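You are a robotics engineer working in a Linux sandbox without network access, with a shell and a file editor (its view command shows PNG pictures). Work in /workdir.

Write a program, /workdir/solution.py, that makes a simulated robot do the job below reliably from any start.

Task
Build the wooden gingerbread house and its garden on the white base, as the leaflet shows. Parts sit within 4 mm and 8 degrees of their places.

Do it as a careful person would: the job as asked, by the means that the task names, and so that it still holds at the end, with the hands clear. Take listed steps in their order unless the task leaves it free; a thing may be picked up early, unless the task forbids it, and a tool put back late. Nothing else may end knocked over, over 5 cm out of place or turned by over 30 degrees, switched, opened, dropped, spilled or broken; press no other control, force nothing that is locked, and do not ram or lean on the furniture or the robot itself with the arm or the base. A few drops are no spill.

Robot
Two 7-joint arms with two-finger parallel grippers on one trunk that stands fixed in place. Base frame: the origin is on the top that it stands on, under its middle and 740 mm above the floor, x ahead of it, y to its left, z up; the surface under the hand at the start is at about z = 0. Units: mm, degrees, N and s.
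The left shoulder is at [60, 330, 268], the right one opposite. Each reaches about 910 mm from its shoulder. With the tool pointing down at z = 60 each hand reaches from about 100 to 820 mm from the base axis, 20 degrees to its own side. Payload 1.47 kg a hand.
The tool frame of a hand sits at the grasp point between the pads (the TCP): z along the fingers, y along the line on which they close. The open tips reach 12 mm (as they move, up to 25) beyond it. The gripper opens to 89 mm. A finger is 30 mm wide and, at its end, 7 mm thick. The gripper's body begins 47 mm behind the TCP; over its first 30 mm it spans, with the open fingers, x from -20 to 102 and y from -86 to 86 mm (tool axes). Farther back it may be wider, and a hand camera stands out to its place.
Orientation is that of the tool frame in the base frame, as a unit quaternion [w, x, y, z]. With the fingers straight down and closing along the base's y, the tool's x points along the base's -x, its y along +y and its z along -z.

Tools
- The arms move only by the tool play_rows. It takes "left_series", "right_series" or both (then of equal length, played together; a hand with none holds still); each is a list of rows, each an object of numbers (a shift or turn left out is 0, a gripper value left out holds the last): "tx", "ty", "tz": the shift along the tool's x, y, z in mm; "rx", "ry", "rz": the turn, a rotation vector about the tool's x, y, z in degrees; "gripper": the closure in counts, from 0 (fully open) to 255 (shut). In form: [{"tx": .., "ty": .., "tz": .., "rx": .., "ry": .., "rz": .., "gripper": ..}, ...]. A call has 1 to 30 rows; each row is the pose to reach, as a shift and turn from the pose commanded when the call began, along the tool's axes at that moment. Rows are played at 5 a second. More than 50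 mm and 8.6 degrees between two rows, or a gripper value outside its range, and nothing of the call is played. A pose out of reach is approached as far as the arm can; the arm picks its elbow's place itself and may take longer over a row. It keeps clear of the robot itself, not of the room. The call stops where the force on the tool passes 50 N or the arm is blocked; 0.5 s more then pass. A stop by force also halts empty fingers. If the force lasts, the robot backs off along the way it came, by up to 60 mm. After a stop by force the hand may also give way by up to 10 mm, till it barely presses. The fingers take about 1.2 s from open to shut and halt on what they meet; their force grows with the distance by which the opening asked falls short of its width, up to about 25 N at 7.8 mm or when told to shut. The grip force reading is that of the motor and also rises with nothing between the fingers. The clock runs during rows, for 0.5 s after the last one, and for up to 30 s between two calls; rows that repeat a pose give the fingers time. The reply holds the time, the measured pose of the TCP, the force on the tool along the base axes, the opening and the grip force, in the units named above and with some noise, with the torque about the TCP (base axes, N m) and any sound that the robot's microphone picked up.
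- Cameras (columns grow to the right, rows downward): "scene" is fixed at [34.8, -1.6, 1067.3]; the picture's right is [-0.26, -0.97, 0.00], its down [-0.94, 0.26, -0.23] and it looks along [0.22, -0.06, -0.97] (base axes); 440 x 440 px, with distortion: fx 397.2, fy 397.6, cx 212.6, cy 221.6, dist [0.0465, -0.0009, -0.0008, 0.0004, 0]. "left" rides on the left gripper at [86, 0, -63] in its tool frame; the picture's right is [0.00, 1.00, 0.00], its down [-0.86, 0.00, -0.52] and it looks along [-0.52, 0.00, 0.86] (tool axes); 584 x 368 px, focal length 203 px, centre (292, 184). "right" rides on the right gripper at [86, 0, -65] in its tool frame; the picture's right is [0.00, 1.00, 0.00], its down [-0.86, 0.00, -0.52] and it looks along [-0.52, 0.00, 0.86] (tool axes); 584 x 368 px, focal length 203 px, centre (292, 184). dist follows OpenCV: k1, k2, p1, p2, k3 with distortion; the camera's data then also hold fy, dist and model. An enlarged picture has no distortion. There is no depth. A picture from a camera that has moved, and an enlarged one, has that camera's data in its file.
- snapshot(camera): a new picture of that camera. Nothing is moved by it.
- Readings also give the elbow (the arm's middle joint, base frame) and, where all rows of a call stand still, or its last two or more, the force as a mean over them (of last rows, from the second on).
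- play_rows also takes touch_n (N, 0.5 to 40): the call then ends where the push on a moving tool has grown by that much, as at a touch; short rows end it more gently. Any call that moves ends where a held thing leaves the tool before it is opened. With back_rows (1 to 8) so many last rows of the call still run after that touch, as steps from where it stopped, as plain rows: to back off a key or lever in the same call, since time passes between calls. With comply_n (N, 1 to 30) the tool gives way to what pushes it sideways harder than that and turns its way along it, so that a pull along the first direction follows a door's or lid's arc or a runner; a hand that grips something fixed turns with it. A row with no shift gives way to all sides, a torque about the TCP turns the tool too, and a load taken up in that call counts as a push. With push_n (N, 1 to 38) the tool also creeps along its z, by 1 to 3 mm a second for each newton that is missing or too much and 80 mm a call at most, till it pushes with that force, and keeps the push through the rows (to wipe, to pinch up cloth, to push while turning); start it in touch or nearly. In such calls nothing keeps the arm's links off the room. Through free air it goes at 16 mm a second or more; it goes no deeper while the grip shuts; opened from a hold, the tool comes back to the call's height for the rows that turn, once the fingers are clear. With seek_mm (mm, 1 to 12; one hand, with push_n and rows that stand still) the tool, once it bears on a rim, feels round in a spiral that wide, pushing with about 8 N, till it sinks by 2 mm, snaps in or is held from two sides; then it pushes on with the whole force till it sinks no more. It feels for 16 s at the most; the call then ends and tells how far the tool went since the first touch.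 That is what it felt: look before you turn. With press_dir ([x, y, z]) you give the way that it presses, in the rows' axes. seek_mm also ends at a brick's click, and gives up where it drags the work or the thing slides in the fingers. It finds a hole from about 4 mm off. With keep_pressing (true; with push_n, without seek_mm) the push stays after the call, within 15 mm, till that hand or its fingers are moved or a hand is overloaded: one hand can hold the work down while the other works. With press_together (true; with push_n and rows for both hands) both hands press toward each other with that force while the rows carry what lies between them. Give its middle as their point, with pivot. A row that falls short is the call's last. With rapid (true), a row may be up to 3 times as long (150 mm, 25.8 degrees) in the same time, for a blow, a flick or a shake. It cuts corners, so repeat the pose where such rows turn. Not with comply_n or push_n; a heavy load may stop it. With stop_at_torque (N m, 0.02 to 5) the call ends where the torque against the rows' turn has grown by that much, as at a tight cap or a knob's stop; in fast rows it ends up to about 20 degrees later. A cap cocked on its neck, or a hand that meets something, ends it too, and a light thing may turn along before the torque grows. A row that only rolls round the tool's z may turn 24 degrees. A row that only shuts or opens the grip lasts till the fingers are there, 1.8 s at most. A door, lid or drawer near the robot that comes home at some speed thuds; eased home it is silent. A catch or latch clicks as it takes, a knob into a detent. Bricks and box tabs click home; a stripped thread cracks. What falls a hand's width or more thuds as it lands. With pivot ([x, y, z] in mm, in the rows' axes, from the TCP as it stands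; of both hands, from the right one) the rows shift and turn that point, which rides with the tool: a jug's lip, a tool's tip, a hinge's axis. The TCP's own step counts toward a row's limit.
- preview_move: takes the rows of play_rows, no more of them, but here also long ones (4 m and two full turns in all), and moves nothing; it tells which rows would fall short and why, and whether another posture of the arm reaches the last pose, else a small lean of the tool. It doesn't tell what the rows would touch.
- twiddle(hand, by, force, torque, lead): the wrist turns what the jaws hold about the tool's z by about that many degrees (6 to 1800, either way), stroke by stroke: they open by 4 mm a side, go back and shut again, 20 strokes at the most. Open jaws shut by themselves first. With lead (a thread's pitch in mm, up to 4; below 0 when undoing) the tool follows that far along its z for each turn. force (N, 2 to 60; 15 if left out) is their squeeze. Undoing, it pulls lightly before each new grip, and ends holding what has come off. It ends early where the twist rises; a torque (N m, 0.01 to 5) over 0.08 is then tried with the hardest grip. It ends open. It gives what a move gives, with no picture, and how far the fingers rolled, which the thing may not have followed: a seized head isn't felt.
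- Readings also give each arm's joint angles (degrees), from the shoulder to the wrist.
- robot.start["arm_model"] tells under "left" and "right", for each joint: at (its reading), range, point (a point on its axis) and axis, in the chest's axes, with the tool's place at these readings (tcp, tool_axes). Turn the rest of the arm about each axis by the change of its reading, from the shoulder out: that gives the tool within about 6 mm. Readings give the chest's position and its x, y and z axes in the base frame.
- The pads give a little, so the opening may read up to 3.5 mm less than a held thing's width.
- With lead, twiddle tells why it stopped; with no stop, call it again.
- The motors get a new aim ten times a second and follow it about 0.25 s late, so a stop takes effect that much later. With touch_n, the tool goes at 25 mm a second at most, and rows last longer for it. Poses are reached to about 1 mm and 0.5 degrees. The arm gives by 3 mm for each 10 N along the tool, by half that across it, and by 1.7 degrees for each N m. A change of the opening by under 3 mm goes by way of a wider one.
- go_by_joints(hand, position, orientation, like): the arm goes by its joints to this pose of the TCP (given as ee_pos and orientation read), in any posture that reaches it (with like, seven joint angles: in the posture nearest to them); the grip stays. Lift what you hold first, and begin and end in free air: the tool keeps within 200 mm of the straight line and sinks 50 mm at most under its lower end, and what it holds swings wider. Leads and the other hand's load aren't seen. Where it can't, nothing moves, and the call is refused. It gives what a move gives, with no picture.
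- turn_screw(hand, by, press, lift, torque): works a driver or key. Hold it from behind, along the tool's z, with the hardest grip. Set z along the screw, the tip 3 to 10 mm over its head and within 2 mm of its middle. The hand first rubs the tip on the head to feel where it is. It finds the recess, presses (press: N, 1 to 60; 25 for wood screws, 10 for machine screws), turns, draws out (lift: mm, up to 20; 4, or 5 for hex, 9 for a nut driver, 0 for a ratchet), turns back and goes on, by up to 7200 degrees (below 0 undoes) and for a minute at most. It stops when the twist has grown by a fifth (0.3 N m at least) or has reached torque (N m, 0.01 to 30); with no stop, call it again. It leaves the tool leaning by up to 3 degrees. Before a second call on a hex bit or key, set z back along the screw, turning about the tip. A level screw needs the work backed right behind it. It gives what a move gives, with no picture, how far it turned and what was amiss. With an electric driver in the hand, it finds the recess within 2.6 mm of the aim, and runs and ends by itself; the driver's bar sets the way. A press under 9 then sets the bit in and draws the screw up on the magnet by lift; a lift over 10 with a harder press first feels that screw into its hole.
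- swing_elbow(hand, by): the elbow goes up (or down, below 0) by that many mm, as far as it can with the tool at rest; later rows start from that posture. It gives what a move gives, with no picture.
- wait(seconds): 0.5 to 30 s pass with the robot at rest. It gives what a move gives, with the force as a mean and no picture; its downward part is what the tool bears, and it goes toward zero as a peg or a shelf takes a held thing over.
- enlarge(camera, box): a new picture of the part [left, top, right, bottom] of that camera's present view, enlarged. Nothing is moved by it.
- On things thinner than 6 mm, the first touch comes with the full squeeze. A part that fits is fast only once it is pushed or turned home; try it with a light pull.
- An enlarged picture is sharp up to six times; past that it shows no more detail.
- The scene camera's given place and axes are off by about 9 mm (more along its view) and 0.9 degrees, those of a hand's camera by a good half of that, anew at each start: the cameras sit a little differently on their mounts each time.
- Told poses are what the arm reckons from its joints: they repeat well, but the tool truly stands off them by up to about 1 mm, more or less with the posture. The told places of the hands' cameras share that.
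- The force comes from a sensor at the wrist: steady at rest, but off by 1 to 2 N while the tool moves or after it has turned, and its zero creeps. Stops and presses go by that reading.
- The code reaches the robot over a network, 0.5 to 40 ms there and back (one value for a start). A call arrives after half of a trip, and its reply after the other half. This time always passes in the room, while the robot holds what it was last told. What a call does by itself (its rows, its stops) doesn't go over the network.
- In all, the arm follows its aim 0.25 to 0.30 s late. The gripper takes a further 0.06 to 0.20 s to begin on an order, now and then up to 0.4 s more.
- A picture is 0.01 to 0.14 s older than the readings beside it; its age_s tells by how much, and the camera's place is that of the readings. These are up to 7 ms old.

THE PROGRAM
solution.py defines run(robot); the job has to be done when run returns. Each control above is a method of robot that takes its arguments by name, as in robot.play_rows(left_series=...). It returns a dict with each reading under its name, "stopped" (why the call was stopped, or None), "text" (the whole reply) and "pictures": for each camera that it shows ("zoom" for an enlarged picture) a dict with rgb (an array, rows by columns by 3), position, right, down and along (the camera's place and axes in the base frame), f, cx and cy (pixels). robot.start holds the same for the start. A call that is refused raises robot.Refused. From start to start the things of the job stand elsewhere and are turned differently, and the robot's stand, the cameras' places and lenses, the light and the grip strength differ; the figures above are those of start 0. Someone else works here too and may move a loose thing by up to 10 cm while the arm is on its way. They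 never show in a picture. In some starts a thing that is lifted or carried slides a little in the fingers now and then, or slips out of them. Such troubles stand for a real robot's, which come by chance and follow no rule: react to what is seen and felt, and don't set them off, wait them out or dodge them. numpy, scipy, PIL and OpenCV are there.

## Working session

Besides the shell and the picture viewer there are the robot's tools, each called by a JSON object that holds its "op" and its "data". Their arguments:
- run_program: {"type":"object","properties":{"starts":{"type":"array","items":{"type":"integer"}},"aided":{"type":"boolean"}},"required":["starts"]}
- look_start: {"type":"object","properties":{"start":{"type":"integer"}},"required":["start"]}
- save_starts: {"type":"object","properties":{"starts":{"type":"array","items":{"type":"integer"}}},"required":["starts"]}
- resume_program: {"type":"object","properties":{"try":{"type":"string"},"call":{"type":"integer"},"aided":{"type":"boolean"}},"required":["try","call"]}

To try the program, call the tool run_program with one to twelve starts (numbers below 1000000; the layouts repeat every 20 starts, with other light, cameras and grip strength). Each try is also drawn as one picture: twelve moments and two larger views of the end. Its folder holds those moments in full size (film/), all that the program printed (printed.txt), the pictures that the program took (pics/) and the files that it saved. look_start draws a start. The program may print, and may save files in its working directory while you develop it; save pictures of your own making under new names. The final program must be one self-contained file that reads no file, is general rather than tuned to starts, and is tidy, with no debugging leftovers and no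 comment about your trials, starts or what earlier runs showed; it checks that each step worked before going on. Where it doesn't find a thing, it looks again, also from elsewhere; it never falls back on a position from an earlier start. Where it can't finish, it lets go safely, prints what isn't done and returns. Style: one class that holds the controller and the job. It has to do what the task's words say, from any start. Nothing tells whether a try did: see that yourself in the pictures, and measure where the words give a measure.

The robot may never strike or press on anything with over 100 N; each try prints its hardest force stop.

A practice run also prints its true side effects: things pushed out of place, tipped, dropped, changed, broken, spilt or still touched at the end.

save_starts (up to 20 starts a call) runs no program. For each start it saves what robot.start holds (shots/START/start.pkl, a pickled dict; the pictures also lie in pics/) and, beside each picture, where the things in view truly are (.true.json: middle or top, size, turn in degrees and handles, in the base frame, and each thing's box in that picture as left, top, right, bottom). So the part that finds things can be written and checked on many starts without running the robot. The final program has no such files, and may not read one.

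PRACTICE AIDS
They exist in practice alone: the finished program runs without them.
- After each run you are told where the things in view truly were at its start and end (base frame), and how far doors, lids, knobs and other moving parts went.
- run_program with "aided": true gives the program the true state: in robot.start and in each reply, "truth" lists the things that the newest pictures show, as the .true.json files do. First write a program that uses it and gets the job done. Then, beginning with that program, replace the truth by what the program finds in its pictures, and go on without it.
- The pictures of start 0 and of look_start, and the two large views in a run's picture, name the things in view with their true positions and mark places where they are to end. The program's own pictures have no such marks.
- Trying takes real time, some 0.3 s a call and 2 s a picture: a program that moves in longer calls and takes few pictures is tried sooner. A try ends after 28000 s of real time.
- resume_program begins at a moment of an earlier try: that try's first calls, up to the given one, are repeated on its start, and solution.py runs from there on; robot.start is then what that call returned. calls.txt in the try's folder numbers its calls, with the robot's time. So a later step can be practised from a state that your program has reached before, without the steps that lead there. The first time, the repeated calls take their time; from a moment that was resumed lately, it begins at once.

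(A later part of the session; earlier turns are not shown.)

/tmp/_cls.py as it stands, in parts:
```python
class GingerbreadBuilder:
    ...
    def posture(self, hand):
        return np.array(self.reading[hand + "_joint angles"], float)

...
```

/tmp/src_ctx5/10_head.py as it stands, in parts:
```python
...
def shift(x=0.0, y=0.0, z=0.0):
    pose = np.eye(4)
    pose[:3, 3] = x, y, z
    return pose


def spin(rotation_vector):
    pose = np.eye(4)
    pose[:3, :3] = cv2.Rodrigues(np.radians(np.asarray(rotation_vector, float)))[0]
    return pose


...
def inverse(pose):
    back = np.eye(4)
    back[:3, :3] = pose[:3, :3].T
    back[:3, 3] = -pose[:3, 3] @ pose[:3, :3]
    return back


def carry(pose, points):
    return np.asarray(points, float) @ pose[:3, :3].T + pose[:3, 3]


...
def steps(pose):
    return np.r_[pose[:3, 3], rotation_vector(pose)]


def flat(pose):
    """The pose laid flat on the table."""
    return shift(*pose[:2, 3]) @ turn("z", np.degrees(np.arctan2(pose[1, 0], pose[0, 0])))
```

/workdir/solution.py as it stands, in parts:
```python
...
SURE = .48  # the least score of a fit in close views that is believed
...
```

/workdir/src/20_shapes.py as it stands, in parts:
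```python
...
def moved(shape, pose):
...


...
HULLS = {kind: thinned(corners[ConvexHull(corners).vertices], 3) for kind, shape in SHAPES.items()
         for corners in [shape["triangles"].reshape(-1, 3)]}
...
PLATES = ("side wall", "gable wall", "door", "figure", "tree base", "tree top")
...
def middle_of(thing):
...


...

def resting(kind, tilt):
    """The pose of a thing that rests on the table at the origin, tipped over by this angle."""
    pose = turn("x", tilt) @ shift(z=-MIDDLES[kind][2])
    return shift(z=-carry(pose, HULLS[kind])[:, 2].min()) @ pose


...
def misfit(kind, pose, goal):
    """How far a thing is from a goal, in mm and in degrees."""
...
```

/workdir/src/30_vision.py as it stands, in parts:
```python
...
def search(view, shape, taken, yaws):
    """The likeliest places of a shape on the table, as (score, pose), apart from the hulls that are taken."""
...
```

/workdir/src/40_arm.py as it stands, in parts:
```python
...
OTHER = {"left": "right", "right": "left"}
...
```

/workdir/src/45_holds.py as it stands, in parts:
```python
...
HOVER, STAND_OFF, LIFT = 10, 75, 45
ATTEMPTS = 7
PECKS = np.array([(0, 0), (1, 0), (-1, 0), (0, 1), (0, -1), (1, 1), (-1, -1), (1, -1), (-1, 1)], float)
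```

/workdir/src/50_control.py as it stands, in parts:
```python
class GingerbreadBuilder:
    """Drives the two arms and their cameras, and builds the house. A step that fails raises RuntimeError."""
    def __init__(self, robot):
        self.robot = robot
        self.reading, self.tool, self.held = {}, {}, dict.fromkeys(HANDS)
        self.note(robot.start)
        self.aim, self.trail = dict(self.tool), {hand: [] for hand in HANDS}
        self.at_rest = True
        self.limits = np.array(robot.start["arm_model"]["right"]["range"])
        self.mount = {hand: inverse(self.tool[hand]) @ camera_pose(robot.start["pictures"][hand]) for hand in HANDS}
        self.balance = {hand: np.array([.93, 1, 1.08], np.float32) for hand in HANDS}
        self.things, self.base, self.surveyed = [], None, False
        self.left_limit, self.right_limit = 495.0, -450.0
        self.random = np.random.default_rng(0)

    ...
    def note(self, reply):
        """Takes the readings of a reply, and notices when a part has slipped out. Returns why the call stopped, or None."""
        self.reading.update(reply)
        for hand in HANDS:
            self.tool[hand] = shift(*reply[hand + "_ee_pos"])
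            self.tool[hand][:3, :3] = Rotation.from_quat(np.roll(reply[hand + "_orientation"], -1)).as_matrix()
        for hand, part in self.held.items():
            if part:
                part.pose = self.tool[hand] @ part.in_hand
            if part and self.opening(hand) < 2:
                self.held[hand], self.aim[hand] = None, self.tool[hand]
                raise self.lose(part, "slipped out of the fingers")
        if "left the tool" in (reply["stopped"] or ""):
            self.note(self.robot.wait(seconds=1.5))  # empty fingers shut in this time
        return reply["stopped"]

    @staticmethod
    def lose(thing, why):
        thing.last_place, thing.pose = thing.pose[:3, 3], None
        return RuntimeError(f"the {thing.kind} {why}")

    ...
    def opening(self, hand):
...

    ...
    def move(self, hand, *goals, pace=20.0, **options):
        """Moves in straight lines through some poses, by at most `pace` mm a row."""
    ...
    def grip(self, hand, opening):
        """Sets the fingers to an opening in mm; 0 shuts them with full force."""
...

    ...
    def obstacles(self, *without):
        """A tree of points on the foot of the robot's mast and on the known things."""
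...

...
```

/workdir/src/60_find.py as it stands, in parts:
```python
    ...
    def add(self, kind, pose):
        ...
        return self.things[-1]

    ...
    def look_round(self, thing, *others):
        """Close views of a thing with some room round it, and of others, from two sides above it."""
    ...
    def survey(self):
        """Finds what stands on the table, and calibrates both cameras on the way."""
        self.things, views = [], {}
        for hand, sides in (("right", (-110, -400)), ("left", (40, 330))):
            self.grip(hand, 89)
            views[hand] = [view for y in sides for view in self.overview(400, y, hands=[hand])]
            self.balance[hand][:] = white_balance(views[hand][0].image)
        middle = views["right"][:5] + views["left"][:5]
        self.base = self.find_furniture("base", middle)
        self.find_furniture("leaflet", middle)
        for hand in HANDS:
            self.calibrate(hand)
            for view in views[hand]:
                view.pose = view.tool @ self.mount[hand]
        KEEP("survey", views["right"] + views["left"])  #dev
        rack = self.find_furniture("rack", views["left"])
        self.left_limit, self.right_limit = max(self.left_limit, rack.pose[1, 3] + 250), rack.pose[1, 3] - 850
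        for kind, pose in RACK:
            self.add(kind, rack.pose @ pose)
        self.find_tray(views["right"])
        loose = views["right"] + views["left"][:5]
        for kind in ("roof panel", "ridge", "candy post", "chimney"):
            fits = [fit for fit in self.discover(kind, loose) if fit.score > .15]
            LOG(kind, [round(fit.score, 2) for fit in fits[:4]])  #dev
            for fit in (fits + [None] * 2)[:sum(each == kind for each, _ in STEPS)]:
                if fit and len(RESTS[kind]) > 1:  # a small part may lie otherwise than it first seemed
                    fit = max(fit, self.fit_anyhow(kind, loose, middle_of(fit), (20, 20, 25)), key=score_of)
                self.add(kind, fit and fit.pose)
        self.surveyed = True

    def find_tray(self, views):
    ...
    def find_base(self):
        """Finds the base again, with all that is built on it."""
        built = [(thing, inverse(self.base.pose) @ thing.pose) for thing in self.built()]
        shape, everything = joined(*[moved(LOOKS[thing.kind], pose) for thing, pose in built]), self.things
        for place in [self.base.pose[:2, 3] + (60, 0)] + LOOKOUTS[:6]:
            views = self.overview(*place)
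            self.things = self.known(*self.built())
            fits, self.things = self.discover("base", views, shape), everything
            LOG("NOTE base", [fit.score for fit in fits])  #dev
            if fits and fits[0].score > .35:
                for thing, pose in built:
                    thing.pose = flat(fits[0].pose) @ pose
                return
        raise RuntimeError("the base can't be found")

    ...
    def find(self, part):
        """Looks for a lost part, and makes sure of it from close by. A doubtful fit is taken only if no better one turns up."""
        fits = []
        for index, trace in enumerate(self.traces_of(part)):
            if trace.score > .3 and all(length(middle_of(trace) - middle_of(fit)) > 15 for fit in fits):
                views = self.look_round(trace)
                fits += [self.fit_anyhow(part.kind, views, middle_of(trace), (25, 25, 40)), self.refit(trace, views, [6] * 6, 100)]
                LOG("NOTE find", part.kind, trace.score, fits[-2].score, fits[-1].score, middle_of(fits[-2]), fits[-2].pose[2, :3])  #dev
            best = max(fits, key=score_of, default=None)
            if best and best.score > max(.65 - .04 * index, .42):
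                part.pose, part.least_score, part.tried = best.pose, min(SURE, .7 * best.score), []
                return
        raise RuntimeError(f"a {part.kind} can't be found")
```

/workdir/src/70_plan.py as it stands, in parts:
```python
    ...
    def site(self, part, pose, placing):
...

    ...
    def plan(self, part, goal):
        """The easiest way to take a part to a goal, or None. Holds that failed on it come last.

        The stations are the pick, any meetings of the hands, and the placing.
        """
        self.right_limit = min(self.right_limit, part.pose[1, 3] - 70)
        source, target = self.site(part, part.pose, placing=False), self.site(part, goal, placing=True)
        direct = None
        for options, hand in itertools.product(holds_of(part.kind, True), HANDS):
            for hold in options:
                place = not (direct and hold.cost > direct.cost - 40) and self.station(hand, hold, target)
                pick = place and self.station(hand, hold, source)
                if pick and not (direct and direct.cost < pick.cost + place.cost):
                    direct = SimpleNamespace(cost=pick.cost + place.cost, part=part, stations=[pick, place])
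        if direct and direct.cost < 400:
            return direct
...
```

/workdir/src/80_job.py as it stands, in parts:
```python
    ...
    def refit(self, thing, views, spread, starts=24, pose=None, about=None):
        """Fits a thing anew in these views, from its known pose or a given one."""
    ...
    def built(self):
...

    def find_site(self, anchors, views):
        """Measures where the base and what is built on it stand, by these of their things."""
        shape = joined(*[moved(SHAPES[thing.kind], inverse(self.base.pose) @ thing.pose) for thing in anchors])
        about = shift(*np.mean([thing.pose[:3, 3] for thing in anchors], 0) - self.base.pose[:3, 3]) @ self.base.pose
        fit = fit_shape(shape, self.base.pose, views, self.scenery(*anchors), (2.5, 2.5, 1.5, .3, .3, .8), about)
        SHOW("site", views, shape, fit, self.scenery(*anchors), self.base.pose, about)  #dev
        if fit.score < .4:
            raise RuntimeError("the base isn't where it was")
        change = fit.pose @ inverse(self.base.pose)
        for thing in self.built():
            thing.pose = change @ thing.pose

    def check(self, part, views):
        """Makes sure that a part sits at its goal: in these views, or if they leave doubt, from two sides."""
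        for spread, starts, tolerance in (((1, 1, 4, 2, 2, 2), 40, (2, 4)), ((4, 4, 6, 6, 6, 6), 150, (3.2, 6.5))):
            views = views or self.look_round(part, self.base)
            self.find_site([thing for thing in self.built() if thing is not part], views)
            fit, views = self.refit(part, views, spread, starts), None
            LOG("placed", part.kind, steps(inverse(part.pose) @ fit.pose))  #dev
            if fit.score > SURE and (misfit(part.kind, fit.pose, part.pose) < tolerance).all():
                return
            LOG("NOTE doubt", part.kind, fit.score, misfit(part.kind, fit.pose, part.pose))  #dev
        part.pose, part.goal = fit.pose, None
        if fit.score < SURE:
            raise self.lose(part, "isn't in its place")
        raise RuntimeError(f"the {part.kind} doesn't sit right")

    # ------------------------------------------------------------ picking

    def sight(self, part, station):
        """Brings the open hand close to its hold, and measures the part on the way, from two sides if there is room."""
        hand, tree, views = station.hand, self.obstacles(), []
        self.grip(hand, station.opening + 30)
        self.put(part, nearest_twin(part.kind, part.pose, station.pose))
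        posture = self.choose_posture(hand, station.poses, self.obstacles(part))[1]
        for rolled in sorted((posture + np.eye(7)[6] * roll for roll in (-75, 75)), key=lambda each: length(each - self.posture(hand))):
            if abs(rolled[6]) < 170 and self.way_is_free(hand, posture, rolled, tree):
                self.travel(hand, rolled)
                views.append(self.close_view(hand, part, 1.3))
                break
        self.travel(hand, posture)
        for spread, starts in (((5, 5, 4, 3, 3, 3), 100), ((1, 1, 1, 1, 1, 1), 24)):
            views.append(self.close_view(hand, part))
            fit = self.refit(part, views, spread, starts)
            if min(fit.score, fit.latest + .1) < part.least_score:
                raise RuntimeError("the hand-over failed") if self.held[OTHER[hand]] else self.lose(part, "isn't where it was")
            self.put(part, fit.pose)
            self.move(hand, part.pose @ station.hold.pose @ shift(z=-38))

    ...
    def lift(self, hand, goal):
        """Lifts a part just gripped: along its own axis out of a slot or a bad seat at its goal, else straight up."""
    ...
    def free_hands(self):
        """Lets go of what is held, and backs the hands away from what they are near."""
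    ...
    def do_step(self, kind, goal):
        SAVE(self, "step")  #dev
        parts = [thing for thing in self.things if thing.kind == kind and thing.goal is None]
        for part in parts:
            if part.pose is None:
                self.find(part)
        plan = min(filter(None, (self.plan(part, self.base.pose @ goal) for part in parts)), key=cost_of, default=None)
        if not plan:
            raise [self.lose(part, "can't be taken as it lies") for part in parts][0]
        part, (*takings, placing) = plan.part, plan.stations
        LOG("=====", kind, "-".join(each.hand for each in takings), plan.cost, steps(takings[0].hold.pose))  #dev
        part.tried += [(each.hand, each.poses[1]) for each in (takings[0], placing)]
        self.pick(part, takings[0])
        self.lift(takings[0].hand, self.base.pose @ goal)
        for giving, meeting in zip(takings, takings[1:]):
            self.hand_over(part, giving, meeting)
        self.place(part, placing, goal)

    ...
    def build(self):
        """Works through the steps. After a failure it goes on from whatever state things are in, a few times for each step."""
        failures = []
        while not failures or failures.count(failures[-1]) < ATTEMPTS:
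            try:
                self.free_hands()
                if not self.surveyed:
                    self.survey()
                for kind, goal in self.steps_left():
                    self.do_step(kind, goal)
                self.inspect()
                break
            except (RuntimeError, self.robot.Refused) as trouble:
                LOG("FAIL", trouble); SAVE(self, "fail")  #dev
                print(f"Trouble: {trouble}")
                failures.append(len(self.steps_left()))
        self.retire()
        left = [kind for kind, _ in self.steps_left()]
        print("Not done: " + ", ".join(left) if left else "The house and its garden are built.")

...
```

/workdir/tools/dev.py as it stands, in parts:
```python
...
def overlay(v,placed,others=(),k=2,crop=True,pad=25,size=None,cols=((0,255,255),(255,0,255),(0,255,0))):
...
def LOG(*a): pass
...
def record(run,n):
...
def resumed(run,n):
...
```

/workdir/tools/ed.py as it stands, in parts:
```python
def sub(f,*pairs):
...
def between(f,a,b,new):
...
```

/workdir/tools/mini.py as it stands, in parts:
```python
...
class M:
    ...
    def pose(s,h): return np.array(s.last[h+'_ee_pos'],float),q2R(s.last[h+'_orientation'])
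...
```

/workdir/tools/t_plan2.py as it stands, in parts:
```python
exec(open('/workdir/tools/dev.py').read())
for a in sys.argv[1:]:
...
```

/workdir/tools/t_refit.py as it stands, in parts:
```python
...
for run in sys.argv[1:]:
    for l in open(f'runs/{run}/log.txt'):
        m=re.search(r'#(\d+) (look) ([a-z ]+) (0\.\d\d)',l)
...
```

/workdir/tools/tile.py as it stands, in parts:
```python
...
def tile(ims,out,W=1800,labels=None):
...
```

```bash
cd /workdir && cat > /tmp/e.py <<'E'
import sys; sys.path.insert(0,'/workdir/tools')
from ed import *
sub('src/20_shapes.py','def resting(','''def unsunk(thing, points):
    """A thing's pose, raised by the few mm by which it seems to lie within the table or these points."""
    planes = ConvexHull(HULLS[thing.kind]).equations

    def sunk(pose):
        inside = (carry(inverse(pose), points) @ planes[:, :3].T + planes[:, 3] < 0).all(1)
        return inside.sum() // 3 + (carry(pose, HULLS[thing.kind])[:, 2] < -.5).any()

    return min((shift(z=rise) @ thing.pose for rise in np.arange(0, 3.6, .5)), key=sunk)


def resting(''')
sub('src/70_plan.py','''        source, target = self.site(part, part.pose, placing=False), self.site(part, goal, placing=True)
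        direct = None''','''        source = self.site(part, unsunk(part, self.obstacles(part).data), placing=False)
        target, direct = self.site(part, goal, placing=True), None''')
sub('src/60_find.py','''                self.add(kind, fit and fit.pose)
        self.surveyed = True
''','''                part = self.add(kind, fit and fit.pose)
                if fit and fit.score < .44:
                    self.lose(part)
        self.surveyed = True
        for part in self.things:
            if part.pose is None:
                self.find(part)
''','''                    thing.pose = flat(fits[0].pose) @ pose
                return''','''                    thing.pose = flat(fits[0].pose) @ pose
                self.base_lost = False
                return''')
sub('src/50_control.py','self.things, self.base, self.surveyed = [], None, False','self.things, self.base, self.surveyed, self.base_lost = [], None, False, False',
'''                raise self.lose(part, "slipped out of the fingers")''','''                self.lose(part)
                raise RuntimeError(f"the {part.kind} slipped out of the fingers")''',
'''    def lose(thing, why):
        thing.last_place, thing.pose = thing.pose[:3, 3], None
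        return RuntimeError(f"the {thing.kind} {why}")''','''    def lose(part):
        part.last_place, part.pose = middle_of(part), None''')
sub('src/80_job.py','''            raise RuntimeError("the base isn't where it was")''','''            self.base_lost = True
            raise RuntimeError("the base isn't where it was")''',
'''                raise RuntimeError("the hand-over failed") if self.held[OTHER[hand]] else self.lose(part, "isn't where it was")
''','''                if not self.held[OTHER[hand]]:
                    self.lose(part)
                raise RuntimeError(f"the {part.kind} isn't where it was")
''',
'''            try:
                self.free_hands()
                if not''','''            try:
                if self.base_lost:
                    self.find_base()
                self.free_hands()
                if not''')
between('src/80_job.py','    def check(','    # ------------------------------------------------------------ picking','''    def check(self, part, views):
        """Makes sure that a part sits at its goal: in these views, or if they leave doubt, from two sides, or by a search."""
        for spread, starts in (((1, 1, 4, 2, 2, 2), 40), ((4, 4, 6, 6, 6, 6), 150)):
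            views = views or self.look_round(part, self.base)
            self.find_site([thing for thing in self.built() if thing is not part], views)
            fit, views = self.refit(part, views, spread, starts), None
            LOG("placed", part.kind, steps(inverse(part.pose) @ fit.pose))  #dev
            if fit.score > SURE and (misfit(part.kind, fit.pose, part.pose) < (3, 5)).all():
                return
            LOG("NOTE doubt", part.kind, fit.score, misfit(part.kind, fit.pose, part.pose))  #dev
        pose, goal, part.goal = part.pose, part.goal, None
        self.lose(part)
        self.find(part)
        if (misfit(part.kind, part.pose, pose) > TOLERANCE).any():
            raise RuntimeError(f"the {part.kind} doesn't sit right")
        part.pose, part.goal = pose, goal

''')
between('src/80_job.py','        plan = min(filter(None, (self.plan','        part, (*takings','''        plans = filter(None, (self.plan(part, self.base.pose @ goal) for part in parts))
        plan = min(plans, key=lambda each: (each.part.last_place is None, each.cost), default=None)  # a fallen part may lie on its twin
        if not plan:
            for part in parts:
                self.lose(part)
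            raise RuntimeError(f"the {kind} can't be taken as it lies")
''')
sub('src/45_holds.py','ATTEMPTS = 7','TOLERANCE = (4, 8)\nATTEMPTS = 7')
E
python3 /tmp/e.py; grep -n "lose(" src/*.py | wc -l; cat > tools/drops.py <<'E'
def experiment(b):
    """practice: lets each part fall once soon after it is lifted"""
    rng=np.random.default_rng(int(np.sum(b.robot.start['pictures']['scene']['rgb'].astype(int)))); lift=b.lift
    def dropping(h,goal):
        lift(h,goal); part=b.held[h]
        if hasattr(part,'dropped') or rng.random()<SKIP.get(part.kind,0): return
        part.dropped=True; to=goal[:3,3]-part.pose[:3,3]; f=rng.uniform(0,1)**2*.5; up=(rng.uniform(40,90) if part.kind in PLATES else rng.uniform(0,50))*(f>.04)
        b.move(h,shift(z=up)@b.aim[h],shift(*to[:2]*f,up)@b.aim[h]@spin(rng.normal(size=3)*(6,6,25)*min(3*f+.2,1)))
        b.held[h]=None; b.lose(part); b.grip(h,b.opening(h)+12); b.robot.wait(seconds=1)
        raise RuntimeError('drop')
    GingerbreadBuilder.lift=staticmethod(dropping)
    global print; print=lambda s: 'Trouble' in s or __import__('builtins').print(s)
    b.build()
SKIP={'roof panel':.5}
E
python3 tools/t_plan2.py 4.3; tools/build.sh dev "" tools/drops.py
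```

```text
6
4.3 figure 90 RL1/0:425 5s | 
```

{"op": "run_program", "data": {"starts": [0,3,5,13], "aided": true}}

```text
start 0: the program ran to its end; ended at 903 s after 635 calls; force stops 0; side effects: none; picture: runs/030_start0/film.png
truly, at the start (base frame, mm): snow base middle [306.0, -91.0, 11.0], turned -178.0 degrees; side wall middle [331.0, 268.0, 54.0], turned -95.0 degrees; side wall middle [263.0, 274.0, 54.0], turned -95.0 degrees; gable wall middle [467.0, 257.0, 72.0], turned -95.0 degrees; gable wall middle [399.0, 263.0, 72.0], turned -95.0 degrees; roof panel middle [182.0, -344.0, 19.0], turned -5.0 degrees; roof panel middle [425.0, -292.0, 33.0], turned -90.0 degrees; icing ridge middle [436.0, -415.0, 29.0], turned -90.0 degrees; chimney middle [255.0, -549.0, 16.0], turned -47.0 degrees; toy door middle [252.0, 137.0, 42.0], turned -95.0 degrees; tree base middle [387.0, 126.0, 43.0], turned -95.0 degrees; tree top middle [455.0, 120.0, 51.0], turned -95.0 degrees; cookie figure middle [320.0, 132.0, 50.0], turned -95.0 degrees; candy post middle [200.0, -497.0, 30.0], turned 39.0 degrees; candy post middle [478.0, -496.0, 30.0], turned -79.0 degrees; wall board middle [361.0, 214.0, 11.0], turned -95.0 degrees
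truly, at the end (base frame, mm): snow base middle [306.0, -91.0, 11.0], turned -178.0 degrees; side wall middle [393.0, -112.0, 54.0], turned 93.0 degrees; side wall middle [301.0, -116.0, 54.0], turned 93.0 degrees; gable wall middle [350.0, -158.0, 84.0], turned -178.0 degrees; gable wall middle [345.0, -70.0, 84.0], turned 3.0 degrees; roof panel middle [182.0, -344.0, 19.0], turned -5.0 degrees; roof panel middle [425.0, -292.0, 33.0], turned -90.0 degrees; icing ridge middle [436.0, -415.0, 29.0], turned -90.0 degrees; chimney middle [255.0, -549.0, 16.0], turned -47.0 degrees; toy door middle [280.0, 75.0, 9.0], turned -95.0 degrees; tree base middle [387.0, 126.0, 43.0], turned -95.0 degrees; tree top middle [455.0, 120.0, 51.0], turned -95.0 degrees; cookie figure middle [314.0, 132.0, 50.0], turned -95.0 degrees; candy post middle [200.0, -497.0, 30.0], turned 39.0 degrees; candy post middle [478.0, -496.0, 30.0], turned -79.0 degrees; wall board middle [361.0, 214.0, 11.0], turned -95.0 degrees
Not done: door, roof panel, roof panel, ridge, chimney, tree base, tree top, candy post, candy post, figure

start 3: the program ran to its end; ended at 1594 s after 1118 calls; force stops 6, the hardest at 68 N; side effects: none; picture: runs/030_start3/film.png
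truly, at the start (base frame, mm): snow base middle [333.0, 22.0, 11.0], turned -89.0 degrees; side wall middle [332.0, 370.0, 54.0], turned -89.0 degrees; side wall middle [264.0, 369.0, 54.0], turned -89.0 degrees; gable wall middle [468.0, 371.0, 72.0], turned -89.0 degrees; gable wall middle [400.0, 370.0, 72.0], turned -89.0 degrees; roof panel middle [156.0, -181.0, 13.0], turned 9.0 degrees; roof panel middle [425.0, -192.0, 33.0], turned -90.0 degrees; icing ridge middle [322.0, -369.0, 29.0], turned 9.0 degrees; chimney middle [425.0, -313.0, 26.0], turned 143.0 degrees; toy door middle [266.0, 232.0, 42.0], turned -89.0 degrees; tree base middle [402.0, 233.0, 43.0], turned -89.0 degrees; tree top middle [470.0, 234.0, 51.0], turned -89.0 degrees; cookie figure middle [334.0, 233.0, 50.0], turned -89.0 degrees; candy post middle [524.0, -240.0, 30.0], turned -24.0 degrees; candy post middle [465.0, -269.0, 40.0], turned -22.0 degrees; gingerbread house leaflet middle [630.0, 30.0, 133.0], turned -90.0 degrees
truly, at the end (base frame, mm): snow base middle [333.0, 22.0, 11.0], turned -89.0 degrees; side wall middle [356.0, 108.0, 54.0], turned 1.0 degrees; side wall middle [358.0, 16.0, 54.0], turned 1.0 degrees; gable wall middle [401.0, 64.0, 84.0], turned 91.0 degrees; gable wall middle [669.0, 318.0, 4.0], turned -100.0 degrees; roof panel middle [156.0, -181.0, 13.0], turned 9.0 degrees; roof panel middle [425.0, -192.0, 33.0], turned -90.0 degrees; icing ridge middle [322.0, -369.0, 29.0], turned 9.0 degrees; chimney middle [425.0, -313.0, 26.0], turned 143.0 degrees; toy door middle [266.0, 232.0, 42.0], turned -89.0 degrees; tree base middle [402.0, 233.0, 43.0], turned -89.0 degrees; tree top middle [470.0, 234.0, 51.0], turned -89.0 degrees; cookie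 figure middle [334.0, 233.0, 50.0], turned -89.0 degrees; candy post middle [524.0, -240.0, 30.0], turned -24.0 degrees; candy post middle [465.0, -269.0, 40.0], turned -22.0 degrees; wall board middle [367.0, 318.0, 11.0], turned -89.0 degrees
Not done: gable wall, door, roof panel, roof panel, ridge, chimney, tree base, tree top, candy post, candy post, figure

start 5: the program ran to its end; ended at 396 s after 268 calls; force stops 0; side effects: none; picture: runs/030_start5/film.png
truly, at the start (base frame, mm): snow base middle [313.0, 64.0, 11.0], turned 2.0 degrees; side wall middle [321.0, 372.0, 54.0], turned -90.0 degrees; side wall middle [253.0, 372.0, 54.0], turned -90.0 degrees; gable wall middle [457.0, 372.0, 72.0], turned -90.0 degrees; gable wall middle [389.0, 372.0, 72.0], turned -90.0 degrees; roof panel middle [132.0, -168.0, 18.0], turned -106.0 degrees; roof panel middle [408.0, -185.0, 33.0], turned -83.0 degrees; icing ridge middle [335.0, -352.0, 29.0], turned -14.0 degrees; chimney middle [447.0, -306.0, 26.0], turned 103.0 degrees; toy door middle [253.0, 235.0, 42.0], turned -90.0 degrees; tree base middle [389.0, 235.0, 43.0], turned -90.0 degrees; tree top middle [457.0, 235.0, 51.0], turned -90.0 degrees; cookie figure middle [321.0, 235.0, 50.0], turned -90.0 degrees; candy post middle [406.0, -108.0, 30.0], turned -151.0 degrees; candy post middle [278.0, -75.0, 30.0], turned 86.0 degrees; wall board middle [355.0, 320.0, 11.0], turned -90.0 degrees
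truly, at the end (base frame, mm): snow base middle [313.0, 64.0, 11.0], turned 2.0 degrees; side wall middle [354.0, 371.0, 44.0], turned -90.0 degrees; side wall middle [318.0, 89.0, 54.0], turned 92.0 degrees; gable wall middle [457.0, 372.0, 72.0], turned -90.0 degrees; gable wall middle [398.0, 372.0, 72.0], turned -90.0 degrees; roof panel middle [132.0, -168.0, 18.0], turned -106.0 degrees; roof panel middle [408.0, -185.0, 33.0], turned -83.0 degrees; icing ridge middle [335.0, -352.0, 29.0], turned -14.0 degrees; chimney middle [447.0, -306.0, 26.0], turned 103.0 degrees; toy door middle [253.0, 235.0, 42.0], turned -90.0 degrees; tree base middle [389.0, 235.0, 43.0], turned -90.0 degrees; tree top middle [457.0, 235.0, 51.0], turned -90.0 degrees; cookie figure middle [321.0, 235.0, 50.0], turned -90.0 degrees; candy post middle [406.0, -108.0, 30.0], turned -151.0 degrees; candy post middle [278.0, -75.0, 30.0], turned 86.0 degrees; wall board middle [355.0, 320.0, 11.0], turned -90.0 degrees
Not done: side wall, gable wall, gable wall, door, roof panel, roof panel, ridge, chimney, tree base, tree top, candy post, candy post, figure

start 13: the program ran to its end; ended at 464 s after 266 calls; force stops 0; side effects: none; picture: runs/030_start13/film.png
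truly, at the start (base frame, mm): snow base middle [273.0, -87.0, 11.0], turned -167.0 degrees; side wall middle [272.0, 247.0, 54.0], turned -88.0 degrees; side wall middle [204.0, 244.0, 54.0], turned -88.0 degrees; gable wall middle [408.0, 252.0, 72.0], turned -88.0 degrees; gable wall middle [340.0, 249.0, 72.0], turned -88.0 degrees; roof panel middle [235.0, -292.0, 33.0], turned -90.0 degrees; roof panel middle [375.0, -292.0, 33.0], turned -90.0 degrees; icing ridge middle [260.0, -525.0, 19.0], turned 83.0 degrees; chimney middle [144.0, -429.0, 16.0], turned -50.0 degrees; toy door middle [209.0, 107.0, 42.0], turned -88.0 degrees; tree base middle [344.0, 112.0, 43.0], turned -88.0 degrees; tree top middle [412.0, 115.0, 51.0], turned -88.0 degrees; cookie figure middle [276.0, 110.0, 50.0], turned -88.0 degrees; candy post middle [323.0, -455.0, 40.0], turned 107.0 degrees; candy post middle [150.0, -499.0, 30.0], turned 107.0 degrees; gingerbread house leaflet middle [578.0, -92.0, 133.0], turned -89.0 degrees
truly, at the end (base frame, mm): snow base middle [273.0, -87.0, 11.0], turned -167.0 degrees; side wall middle [273.0, -112.0, 54.0], turned -77.0 degrees; side wall middle [153.0, 204.0, 16.0], turned -81.0 degrees; gable wall middle [408.0, 252.0, 72.0], turned -88.0 degrees; gable wall middle [340.0, 249.0, 72.0], turned -88.0 degrees; roof panel middle [235.0, -292.0, 33.0], turned -90.0 degrees; roof panel middle [375.0, -292.0, 33.0], turned -90.0 degrees; icing ridge middle [260.0, -525.0, 19.0], turned 83.0 degrees; chimney middle [144.0, -429.0, 16.0], turned -50.0 degrees; toy door middle [204.0, 108.0, 42.0], turned -88.0 degrees; tree base middle [344.0, 112.0, 43.0], turned -88.0 degrees; tree top middle [412.0, 115.0, 51.0], turned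 -88.0 degrees; cookie figure middle [276.0, 110.0, 50.0], turned -89.0 degrees; candy post middle [323.0, -455.0, 40.0], turned 107.0 degrees; candy post middle [150.0, -499.0, 30.0], turned 107.0 degrees; wall board middle [307.0, 196.0, 11.0], turned -88.0 degrees
Not done: side wall, gable wall, gable wall, door, roof panel, roof panel, ridge, chimney, tree base, tree top, candy post, candy post, figure
```

```bash
cd /workdir; cat > tools/brief.sh <<'E'
#!/bin/bash
# brief.sh run-prefix : one line per start
for d in /workdir/runs/$1*; do python3 - $d <<'P'
import sys,re
d=sys.argv[1]; out=[]; cur=None
for l in open(d+'/log.txt'):
    w=l.split()
    if '=====' in l:
        m=re.search(r'===== (.*) ((?:left|right|-)+) (\d+)',l); cur=[w[0]+':'+m[1][:4]+''.join(x[0].upper() for x in m[2].split('-'))+(m[3] if int(m[3])>200 else ''),0]; out.append(cur)
    elif ' lower ' in l and cur: cur[1]+=1
    elif 'NOTE find' in l:
        x=[float(a) for a in re.findall(r'-?\d+\.\d+',l)]; out.append(['f%.2f(%.0f,%.0f,%.0f|%.1f)'%(max(x[1:3]),*x[3:6],x[8]),None])
    elif re.search('STOP|SOUND|FAIL|Error|end,|NOTE',l) and 'raise' not in l:
        t=re.sub(r"FAIL |the |NOTE ",'',' '.join(w[2:])); out.append(['<'+w[0]+' '+t[:90 if 'Error' in l else 38]+'>',None])
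res=[]
for a,n in out:
    a+=('' if n in(None,0,1) else 'x%d'%n)
    if not res or res[-1]!=a: res.append(a)
print(d.split('/')[-1],' '.join(res)[:1800])
P
done
E
tools/brief.sh 030
```

```text
030_start0 56:sideL <77 SOUND ['heard: thud'] ['left_mean forc> <78 drop> f0.96(221,192,39|-0.1) 91:sideLR470x2 150:sideR <173 drop> f0.96(298,52,26|0.0) 188:sideRL442 246:gablL <268 drop> f0.91(500,226,20|-0.3) 281:gablLR446 338:gablL <360 drop> f0.35(389,-111,58|1.0) f0.16(452,-108,59|-0.5) f0.39(389,-102,56|1.0) f0.20(403,-100,68|-0.6) f0.86(406,397,57|-0.9) 435:gablLR431 <482 refused right [-65.70 74.90 105.10 140> <484 refused right [-81.80 57.50 103.60 135> <487 refused right [-65.80 40.00 101.40 124> <488 refused right [-65.80 40.00 101.40 124> <488 there is no free way for right arm> 494:gablR 529:doorR <553 drop> f0.93(280,76,10|-0.0) <568 door can't be taken as it lies> f0.93(280,76,9|-0.0) <581 door can't be taken as it lies> f0.93(280,76,9|-0.0) <594 door can't be taken as it lies> f0.94(280,76,10|-0.0) <607 door can't be taken as it lies> f0.94(280,76,9|-0.0) <620 door can't be taken as it lies> f0.94(280,76,9|-0.0) <633 door can't be taken as it lies> <635 end, real 1531 s>
030_start13 f0.76(150,-499,31|1.0) 69:sideR <92 SOUND ['heard: thud'] ['left_mean forc> <93 drop> f0.93(223,67,48|0.5) 108:sideL <110 there is no free way for left arm> 110:sideR 147:sideL <169 drop> f0.94(153,204,16|-0.3) <184 side wall can't be taken as it lies> f0.90(153,204,16|-0.3) <200 side wall can't be taken as it lies> f0.94(152,204,16|-0.3) <216 side wall can't be taken as it lies> f0.94(153,204,16|-0.3) <232 side wall can't be taken as it lies> f0.92(153,204,16|-0.3) <248 side wall can't be taken as it lies> f0.93(153,204,16|-0.3) <264 side wall can't be taken as it lies> <266 end, real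 892 s>
030_start3 55:sideL <76 SOUND ['heard: thud'] ['left_mean forc> <77 drop> f0.90(309,284,58|0.8) 90:sideL 125:sideL <138 hand met something on its way to side > 139:sideL <162 drop> f0.91(281,311,26|-0.0) 175:sideLR632 241:gablL <263 drop> f0.25(362,15,71|1.0) f0.25(364,110,57|-0.4) f0.33(476,378,52|-0.3) f0.17(431,504,63|1.0) <365 a gable wall can't be found> f0.39(472,365,59|-0.3) f0.26(364,15,55|-1.0) f0.20(356,14,47|-1.0) f0.25(361,109,64|-0.9) <442 STOP go_by_joints stopped (left hand):> <442 stopped (left hand): force on tool pas> f0.40(475,368,73|0.0) f0.25(352,14,49|-1.0) f0.28(360,17,50|-0.4) f0.27(356,108,86|0.8) <519 STOP go_by_joints stopped (left hand):> <519 stopped (left hand): force on tool pas> f0.39(477,359,69|0.1) f0.23(364,16,86|0.8) f0.22(349,101,65|-1.0) <614 a gable wall can't be found> f0.42(474,363,59|-0.4) f0.25(362,14,59|-1.0) f0.57(373,18,57|-1.0) 667:gablL <689 drop> f0.93(468,372,72|1.0) 702:gablL <737 gable wall can't be taken as it lies> f0.18(344,13,55|-1.0) f0.37(353,13,52|-1.0) f0.27(340,106,53|-0.9) <808 STOP go_by_joints stopped (left hand):> <808 stopped (left hand): force on tool pas> f0.15(450,37,57|-0.6) f0.28(365,15,63|1.0) f0.30(399,62,58|-0.7) f0.28(391,75,71|1.0) <885 STOP go_by_joints stopped (left hand):> <885 stopped (left hand): force on tool pas> f0.16(450,57,58|-0.7) f0.23(393,44,73|0.9) f0.19(401,63,84|1.0) f0.22(338,106,57|-0.9) <962 STOP go_by_joints stopped (left hand):> <962 stopped (left hand): force on tool pas> f0.16(451,43,58|-0.8) f0.29(347,13,57|-1.0) <1027 STOP go_by_joints stopped (left hand):> <1027 stopped (left hand): force on tool pas> f0.16(450,61,58|-0.9) f0.30(350,15,63|1.0) f0.94(401,63,84|1.0) 1080:gablLR446 <1097 fingers didn't get hold of gable wall> 1098:gablRL455 <1115 fingers didn't get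 hold of gable wall
030_start5 f0.42(443,-302,19|-1.0) f0.16(142,-171,9|-0.1) 96:sideL <118 drop> f0.88(255,358,66|1.0) 131:sideL 165:sideL <187 SOUND ['heard: thud'] ['left_mean forc> <188 drop> f0.90(354,372,44|0.6) <201 side wall can't be taken as it lies> f0.93(354,372,43|0.6) <214 side wall can't be taken as it lies> f0.92(354,372,43|0.6) <227 side wall can't be taken as it lies> f0.91(354,372,44|0.6) <240 side wall can't be taken as it lies> f0.90(354,372,44|0.6) <253 side wall can't be taken as it lies> f0.91(354,372,44|0.6) <266 side wall can't be taken as it lies> <268 end, real 821 s>
```

```bash
cd /workdir; grep -h anyhow runs/030_start0/log.txt | tail -1; grep -h anyhow runs/030_start13/log.txt | tail -1; grep -h anyhow runs/030_start5/log.txt | tail -1; grep -E "^(5[56]|6|7|8|9)[0-9]? " runs/030_start5/log.txt | cut -c1-130 | head -20; cat > /tmp/a.py <<'E'
exec(open('/workdir/tools/dev.py').read())
for n in (442,808):
    b=resumed('030_start3',n); print(b.reading['left_force'],b.reading['left_moment'],steps(b.tool['left']),b.posture('left'),b.trail['left'][-1],b.left_limit, b.reading['left_elbow'])
    print([(t.kind,steps(t.pose).round()) for t in b.things if t.kind=='leaflet'])
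import re
ims=[]
for s in (0,13,5):
    run=f'030_start{s}'; n=int(re.findall(r'#(\d+) anyhow',open(f'runs/{run}/log.txt').read())[-2]); k=record(run,n)
    ims.append(overlay(k.views[0],[moved(k.shape,k.pose)],k.others,size=580,pad=70))
tile(ims,'v/a.png')
E
python3 /tmp/a.py
```

```text
633 894s #159 anyhow door 0.94(0.94 0.85) n260 
264 453s #55 anyhow side wall 0.93(0.93 0.91) n739 
266 385s #60 anyhow side wall 0.91(0.91 0.88) n592 
56 65s #8 cal base 0.90(0.90 0.98) n576 
56 65s cal right 4 [0.87 -1.26 -3.71 -0.07 0.37 0.22 -0.99 -0.96 -0.01 -0.06 -0.14 -0.14] 1.07
56 65s rack [0.68]
56 65s tray 0.13
56 65s roof panel [0.65, 0.64]
56 65s ridge [0.46, 0.31, 0.28, 0.26]
56 65s candy post [0.62, 0.54, 0.23, 0.2]
56 65s #9 anyhow candy post 0.61(0.67 0.67) n946 
56 65s #10 anyhow candy post 0.53(0.54 0.78) n680 
56 65s chimney [0.35, 0.26, 0.21, 0.21]
56 65s #11 anyhow chimney 0.33(0.40 0.56) n712 
63 101s #12 anyhow chimney 0.94(0.94 0.89) n248 
69 111s #13 anyhow chimney 0.42(0.50 0.59) n285 
69 111s #14 look chimney 0.37(0.48 0.50) n259 [1.13 4.13 2.63 0.13 -2.02 0.92]
69 111s NOTE find chimney 0.94 0.42 0.37 [442.66 -302.26 18.74] [-0.08 0.07 -0.99]
76 118s #15 anyhow chimney 0.43(0.43 0.87) n226 
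82 128s #16 anyhow chimney 0.16(0.26 0.30) n114 
82 128s #17 look chimney 0.16(0.22 0.44) n165 [-0.34 -1.16 -8.38 -1.40 -0.63 -0.30]
82 128s NOTE find chimney 0.43 0.16 0.16 [142.34 -171.03 8.55] [0.92 -0.38 -0.07]
89 136s #18 anyhow chimney 0.80(0.80 0.81) n232 
[-0.2, -1.3, -0.4] [0.21, 0.0, 0.01] [ 661.3   303.    328.1  -168.29   59.07   -3.57] [  2.9  24.1   0.1  69.2  -1.   83.9 -35.5] [  1.07  30.38   0.    58.26   0.    91.36 -50.  ] 567.2520087583348 [228.2, 321.1, 513.9]
[('leaflet', array([533.,  34.,   0.,  -0.,  -0., -90.]))]
[-0.1, -1.1, -0.7] [0.15, 0.0, 0.0] [ 660.8   302.7   327.8  -168.62   59.19   -3.4 ] [  3.2  24.4  -0.5  68.9  -0.4  84.3 -35.9] [  1.05  30.3    0.    58.39   0.    91.32 -50.  ] 567.2520087583348 [228.9, 321.1, 513.0]
[('leaflet', array([533.,  34.,   0.,  -0.,  -0., -90.]))]
```

View /workdir/v/a.png

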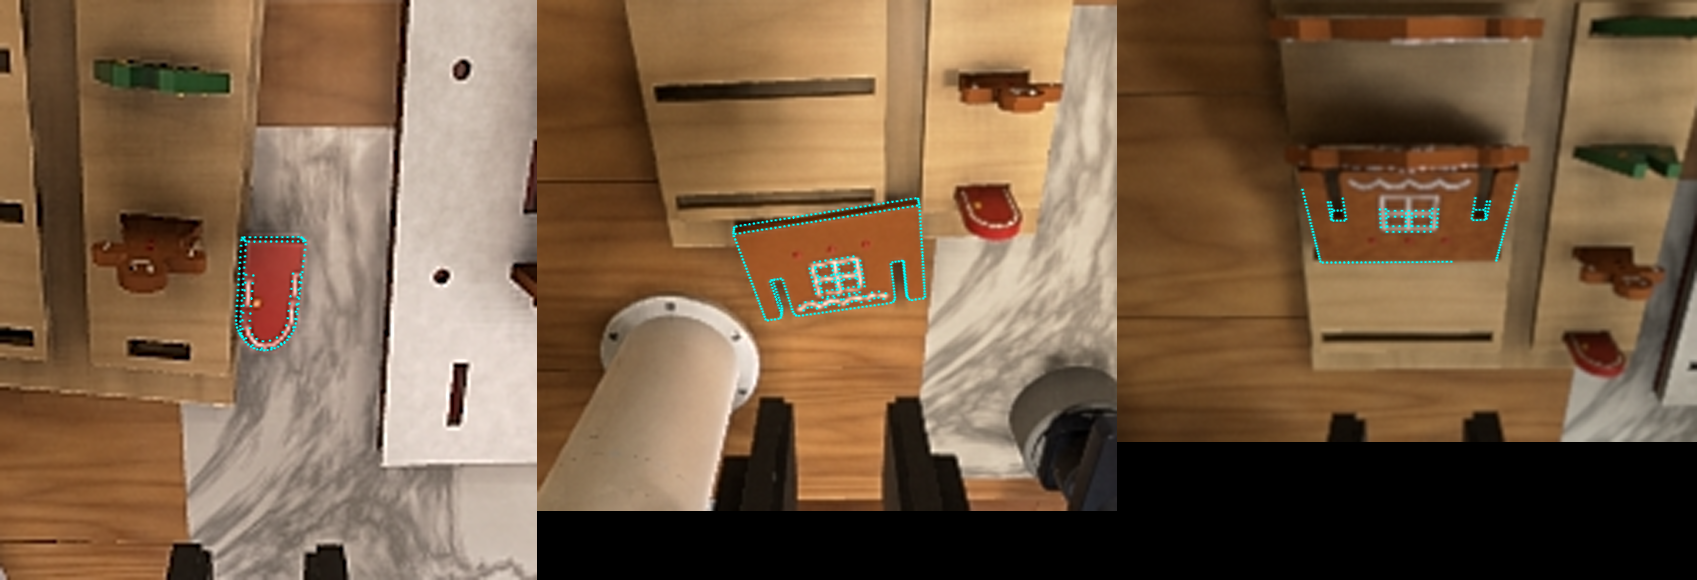

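```bash
cd /workdir && wc -l src/* tools/* && cat tools/build.sh
```

```text
    77 src/10_head.py
   238 src/20_shapes.py
   342 src/30_vision.py
   120 src/40_arm.py
    75 src/45_holds.py
   257 src/50_control.py
   200 src/60_find.py
    95 src/70_plan.py
   284 src/80_job.py
     2 src/90_run.py
    21 tools/brief.sh
     6 tools/build.sh
    34 tools/collect.py
   122 tools/dev.py
    14 tools/drops.py
     8 tools/ed.py
    22 tools/faceon.py
    48 tools/hooks.py
    72 tools/mini.py
    11 tools/mont.py
     5 tools/par.sh
    21 tools/rect.py
    29 tools/refine.py
     8 tools/show.py
    16 tools/t_drop.py
    12 tools/t_drop2.py
    15 tools/t_find.py
    15 tools/t_plan.py
    16 tools/t_plan2.py
    10 tools/t_refit.py
    16 tools/tile.py
  2211 total
#!/bin/bash
# build.sh final | dev [state.pkl] [experiment.py]
cd /workdir
if [ "$1" = final ]; then cat src/*.py | grep -v '#dev$' > solution.py
else cat src/*.py tools/hooks.py $3 > solution.py; echo "RESUME='${2:+/workdir/$2}'" >> solution.py; fi
python3 -m py_compile solution.py
```

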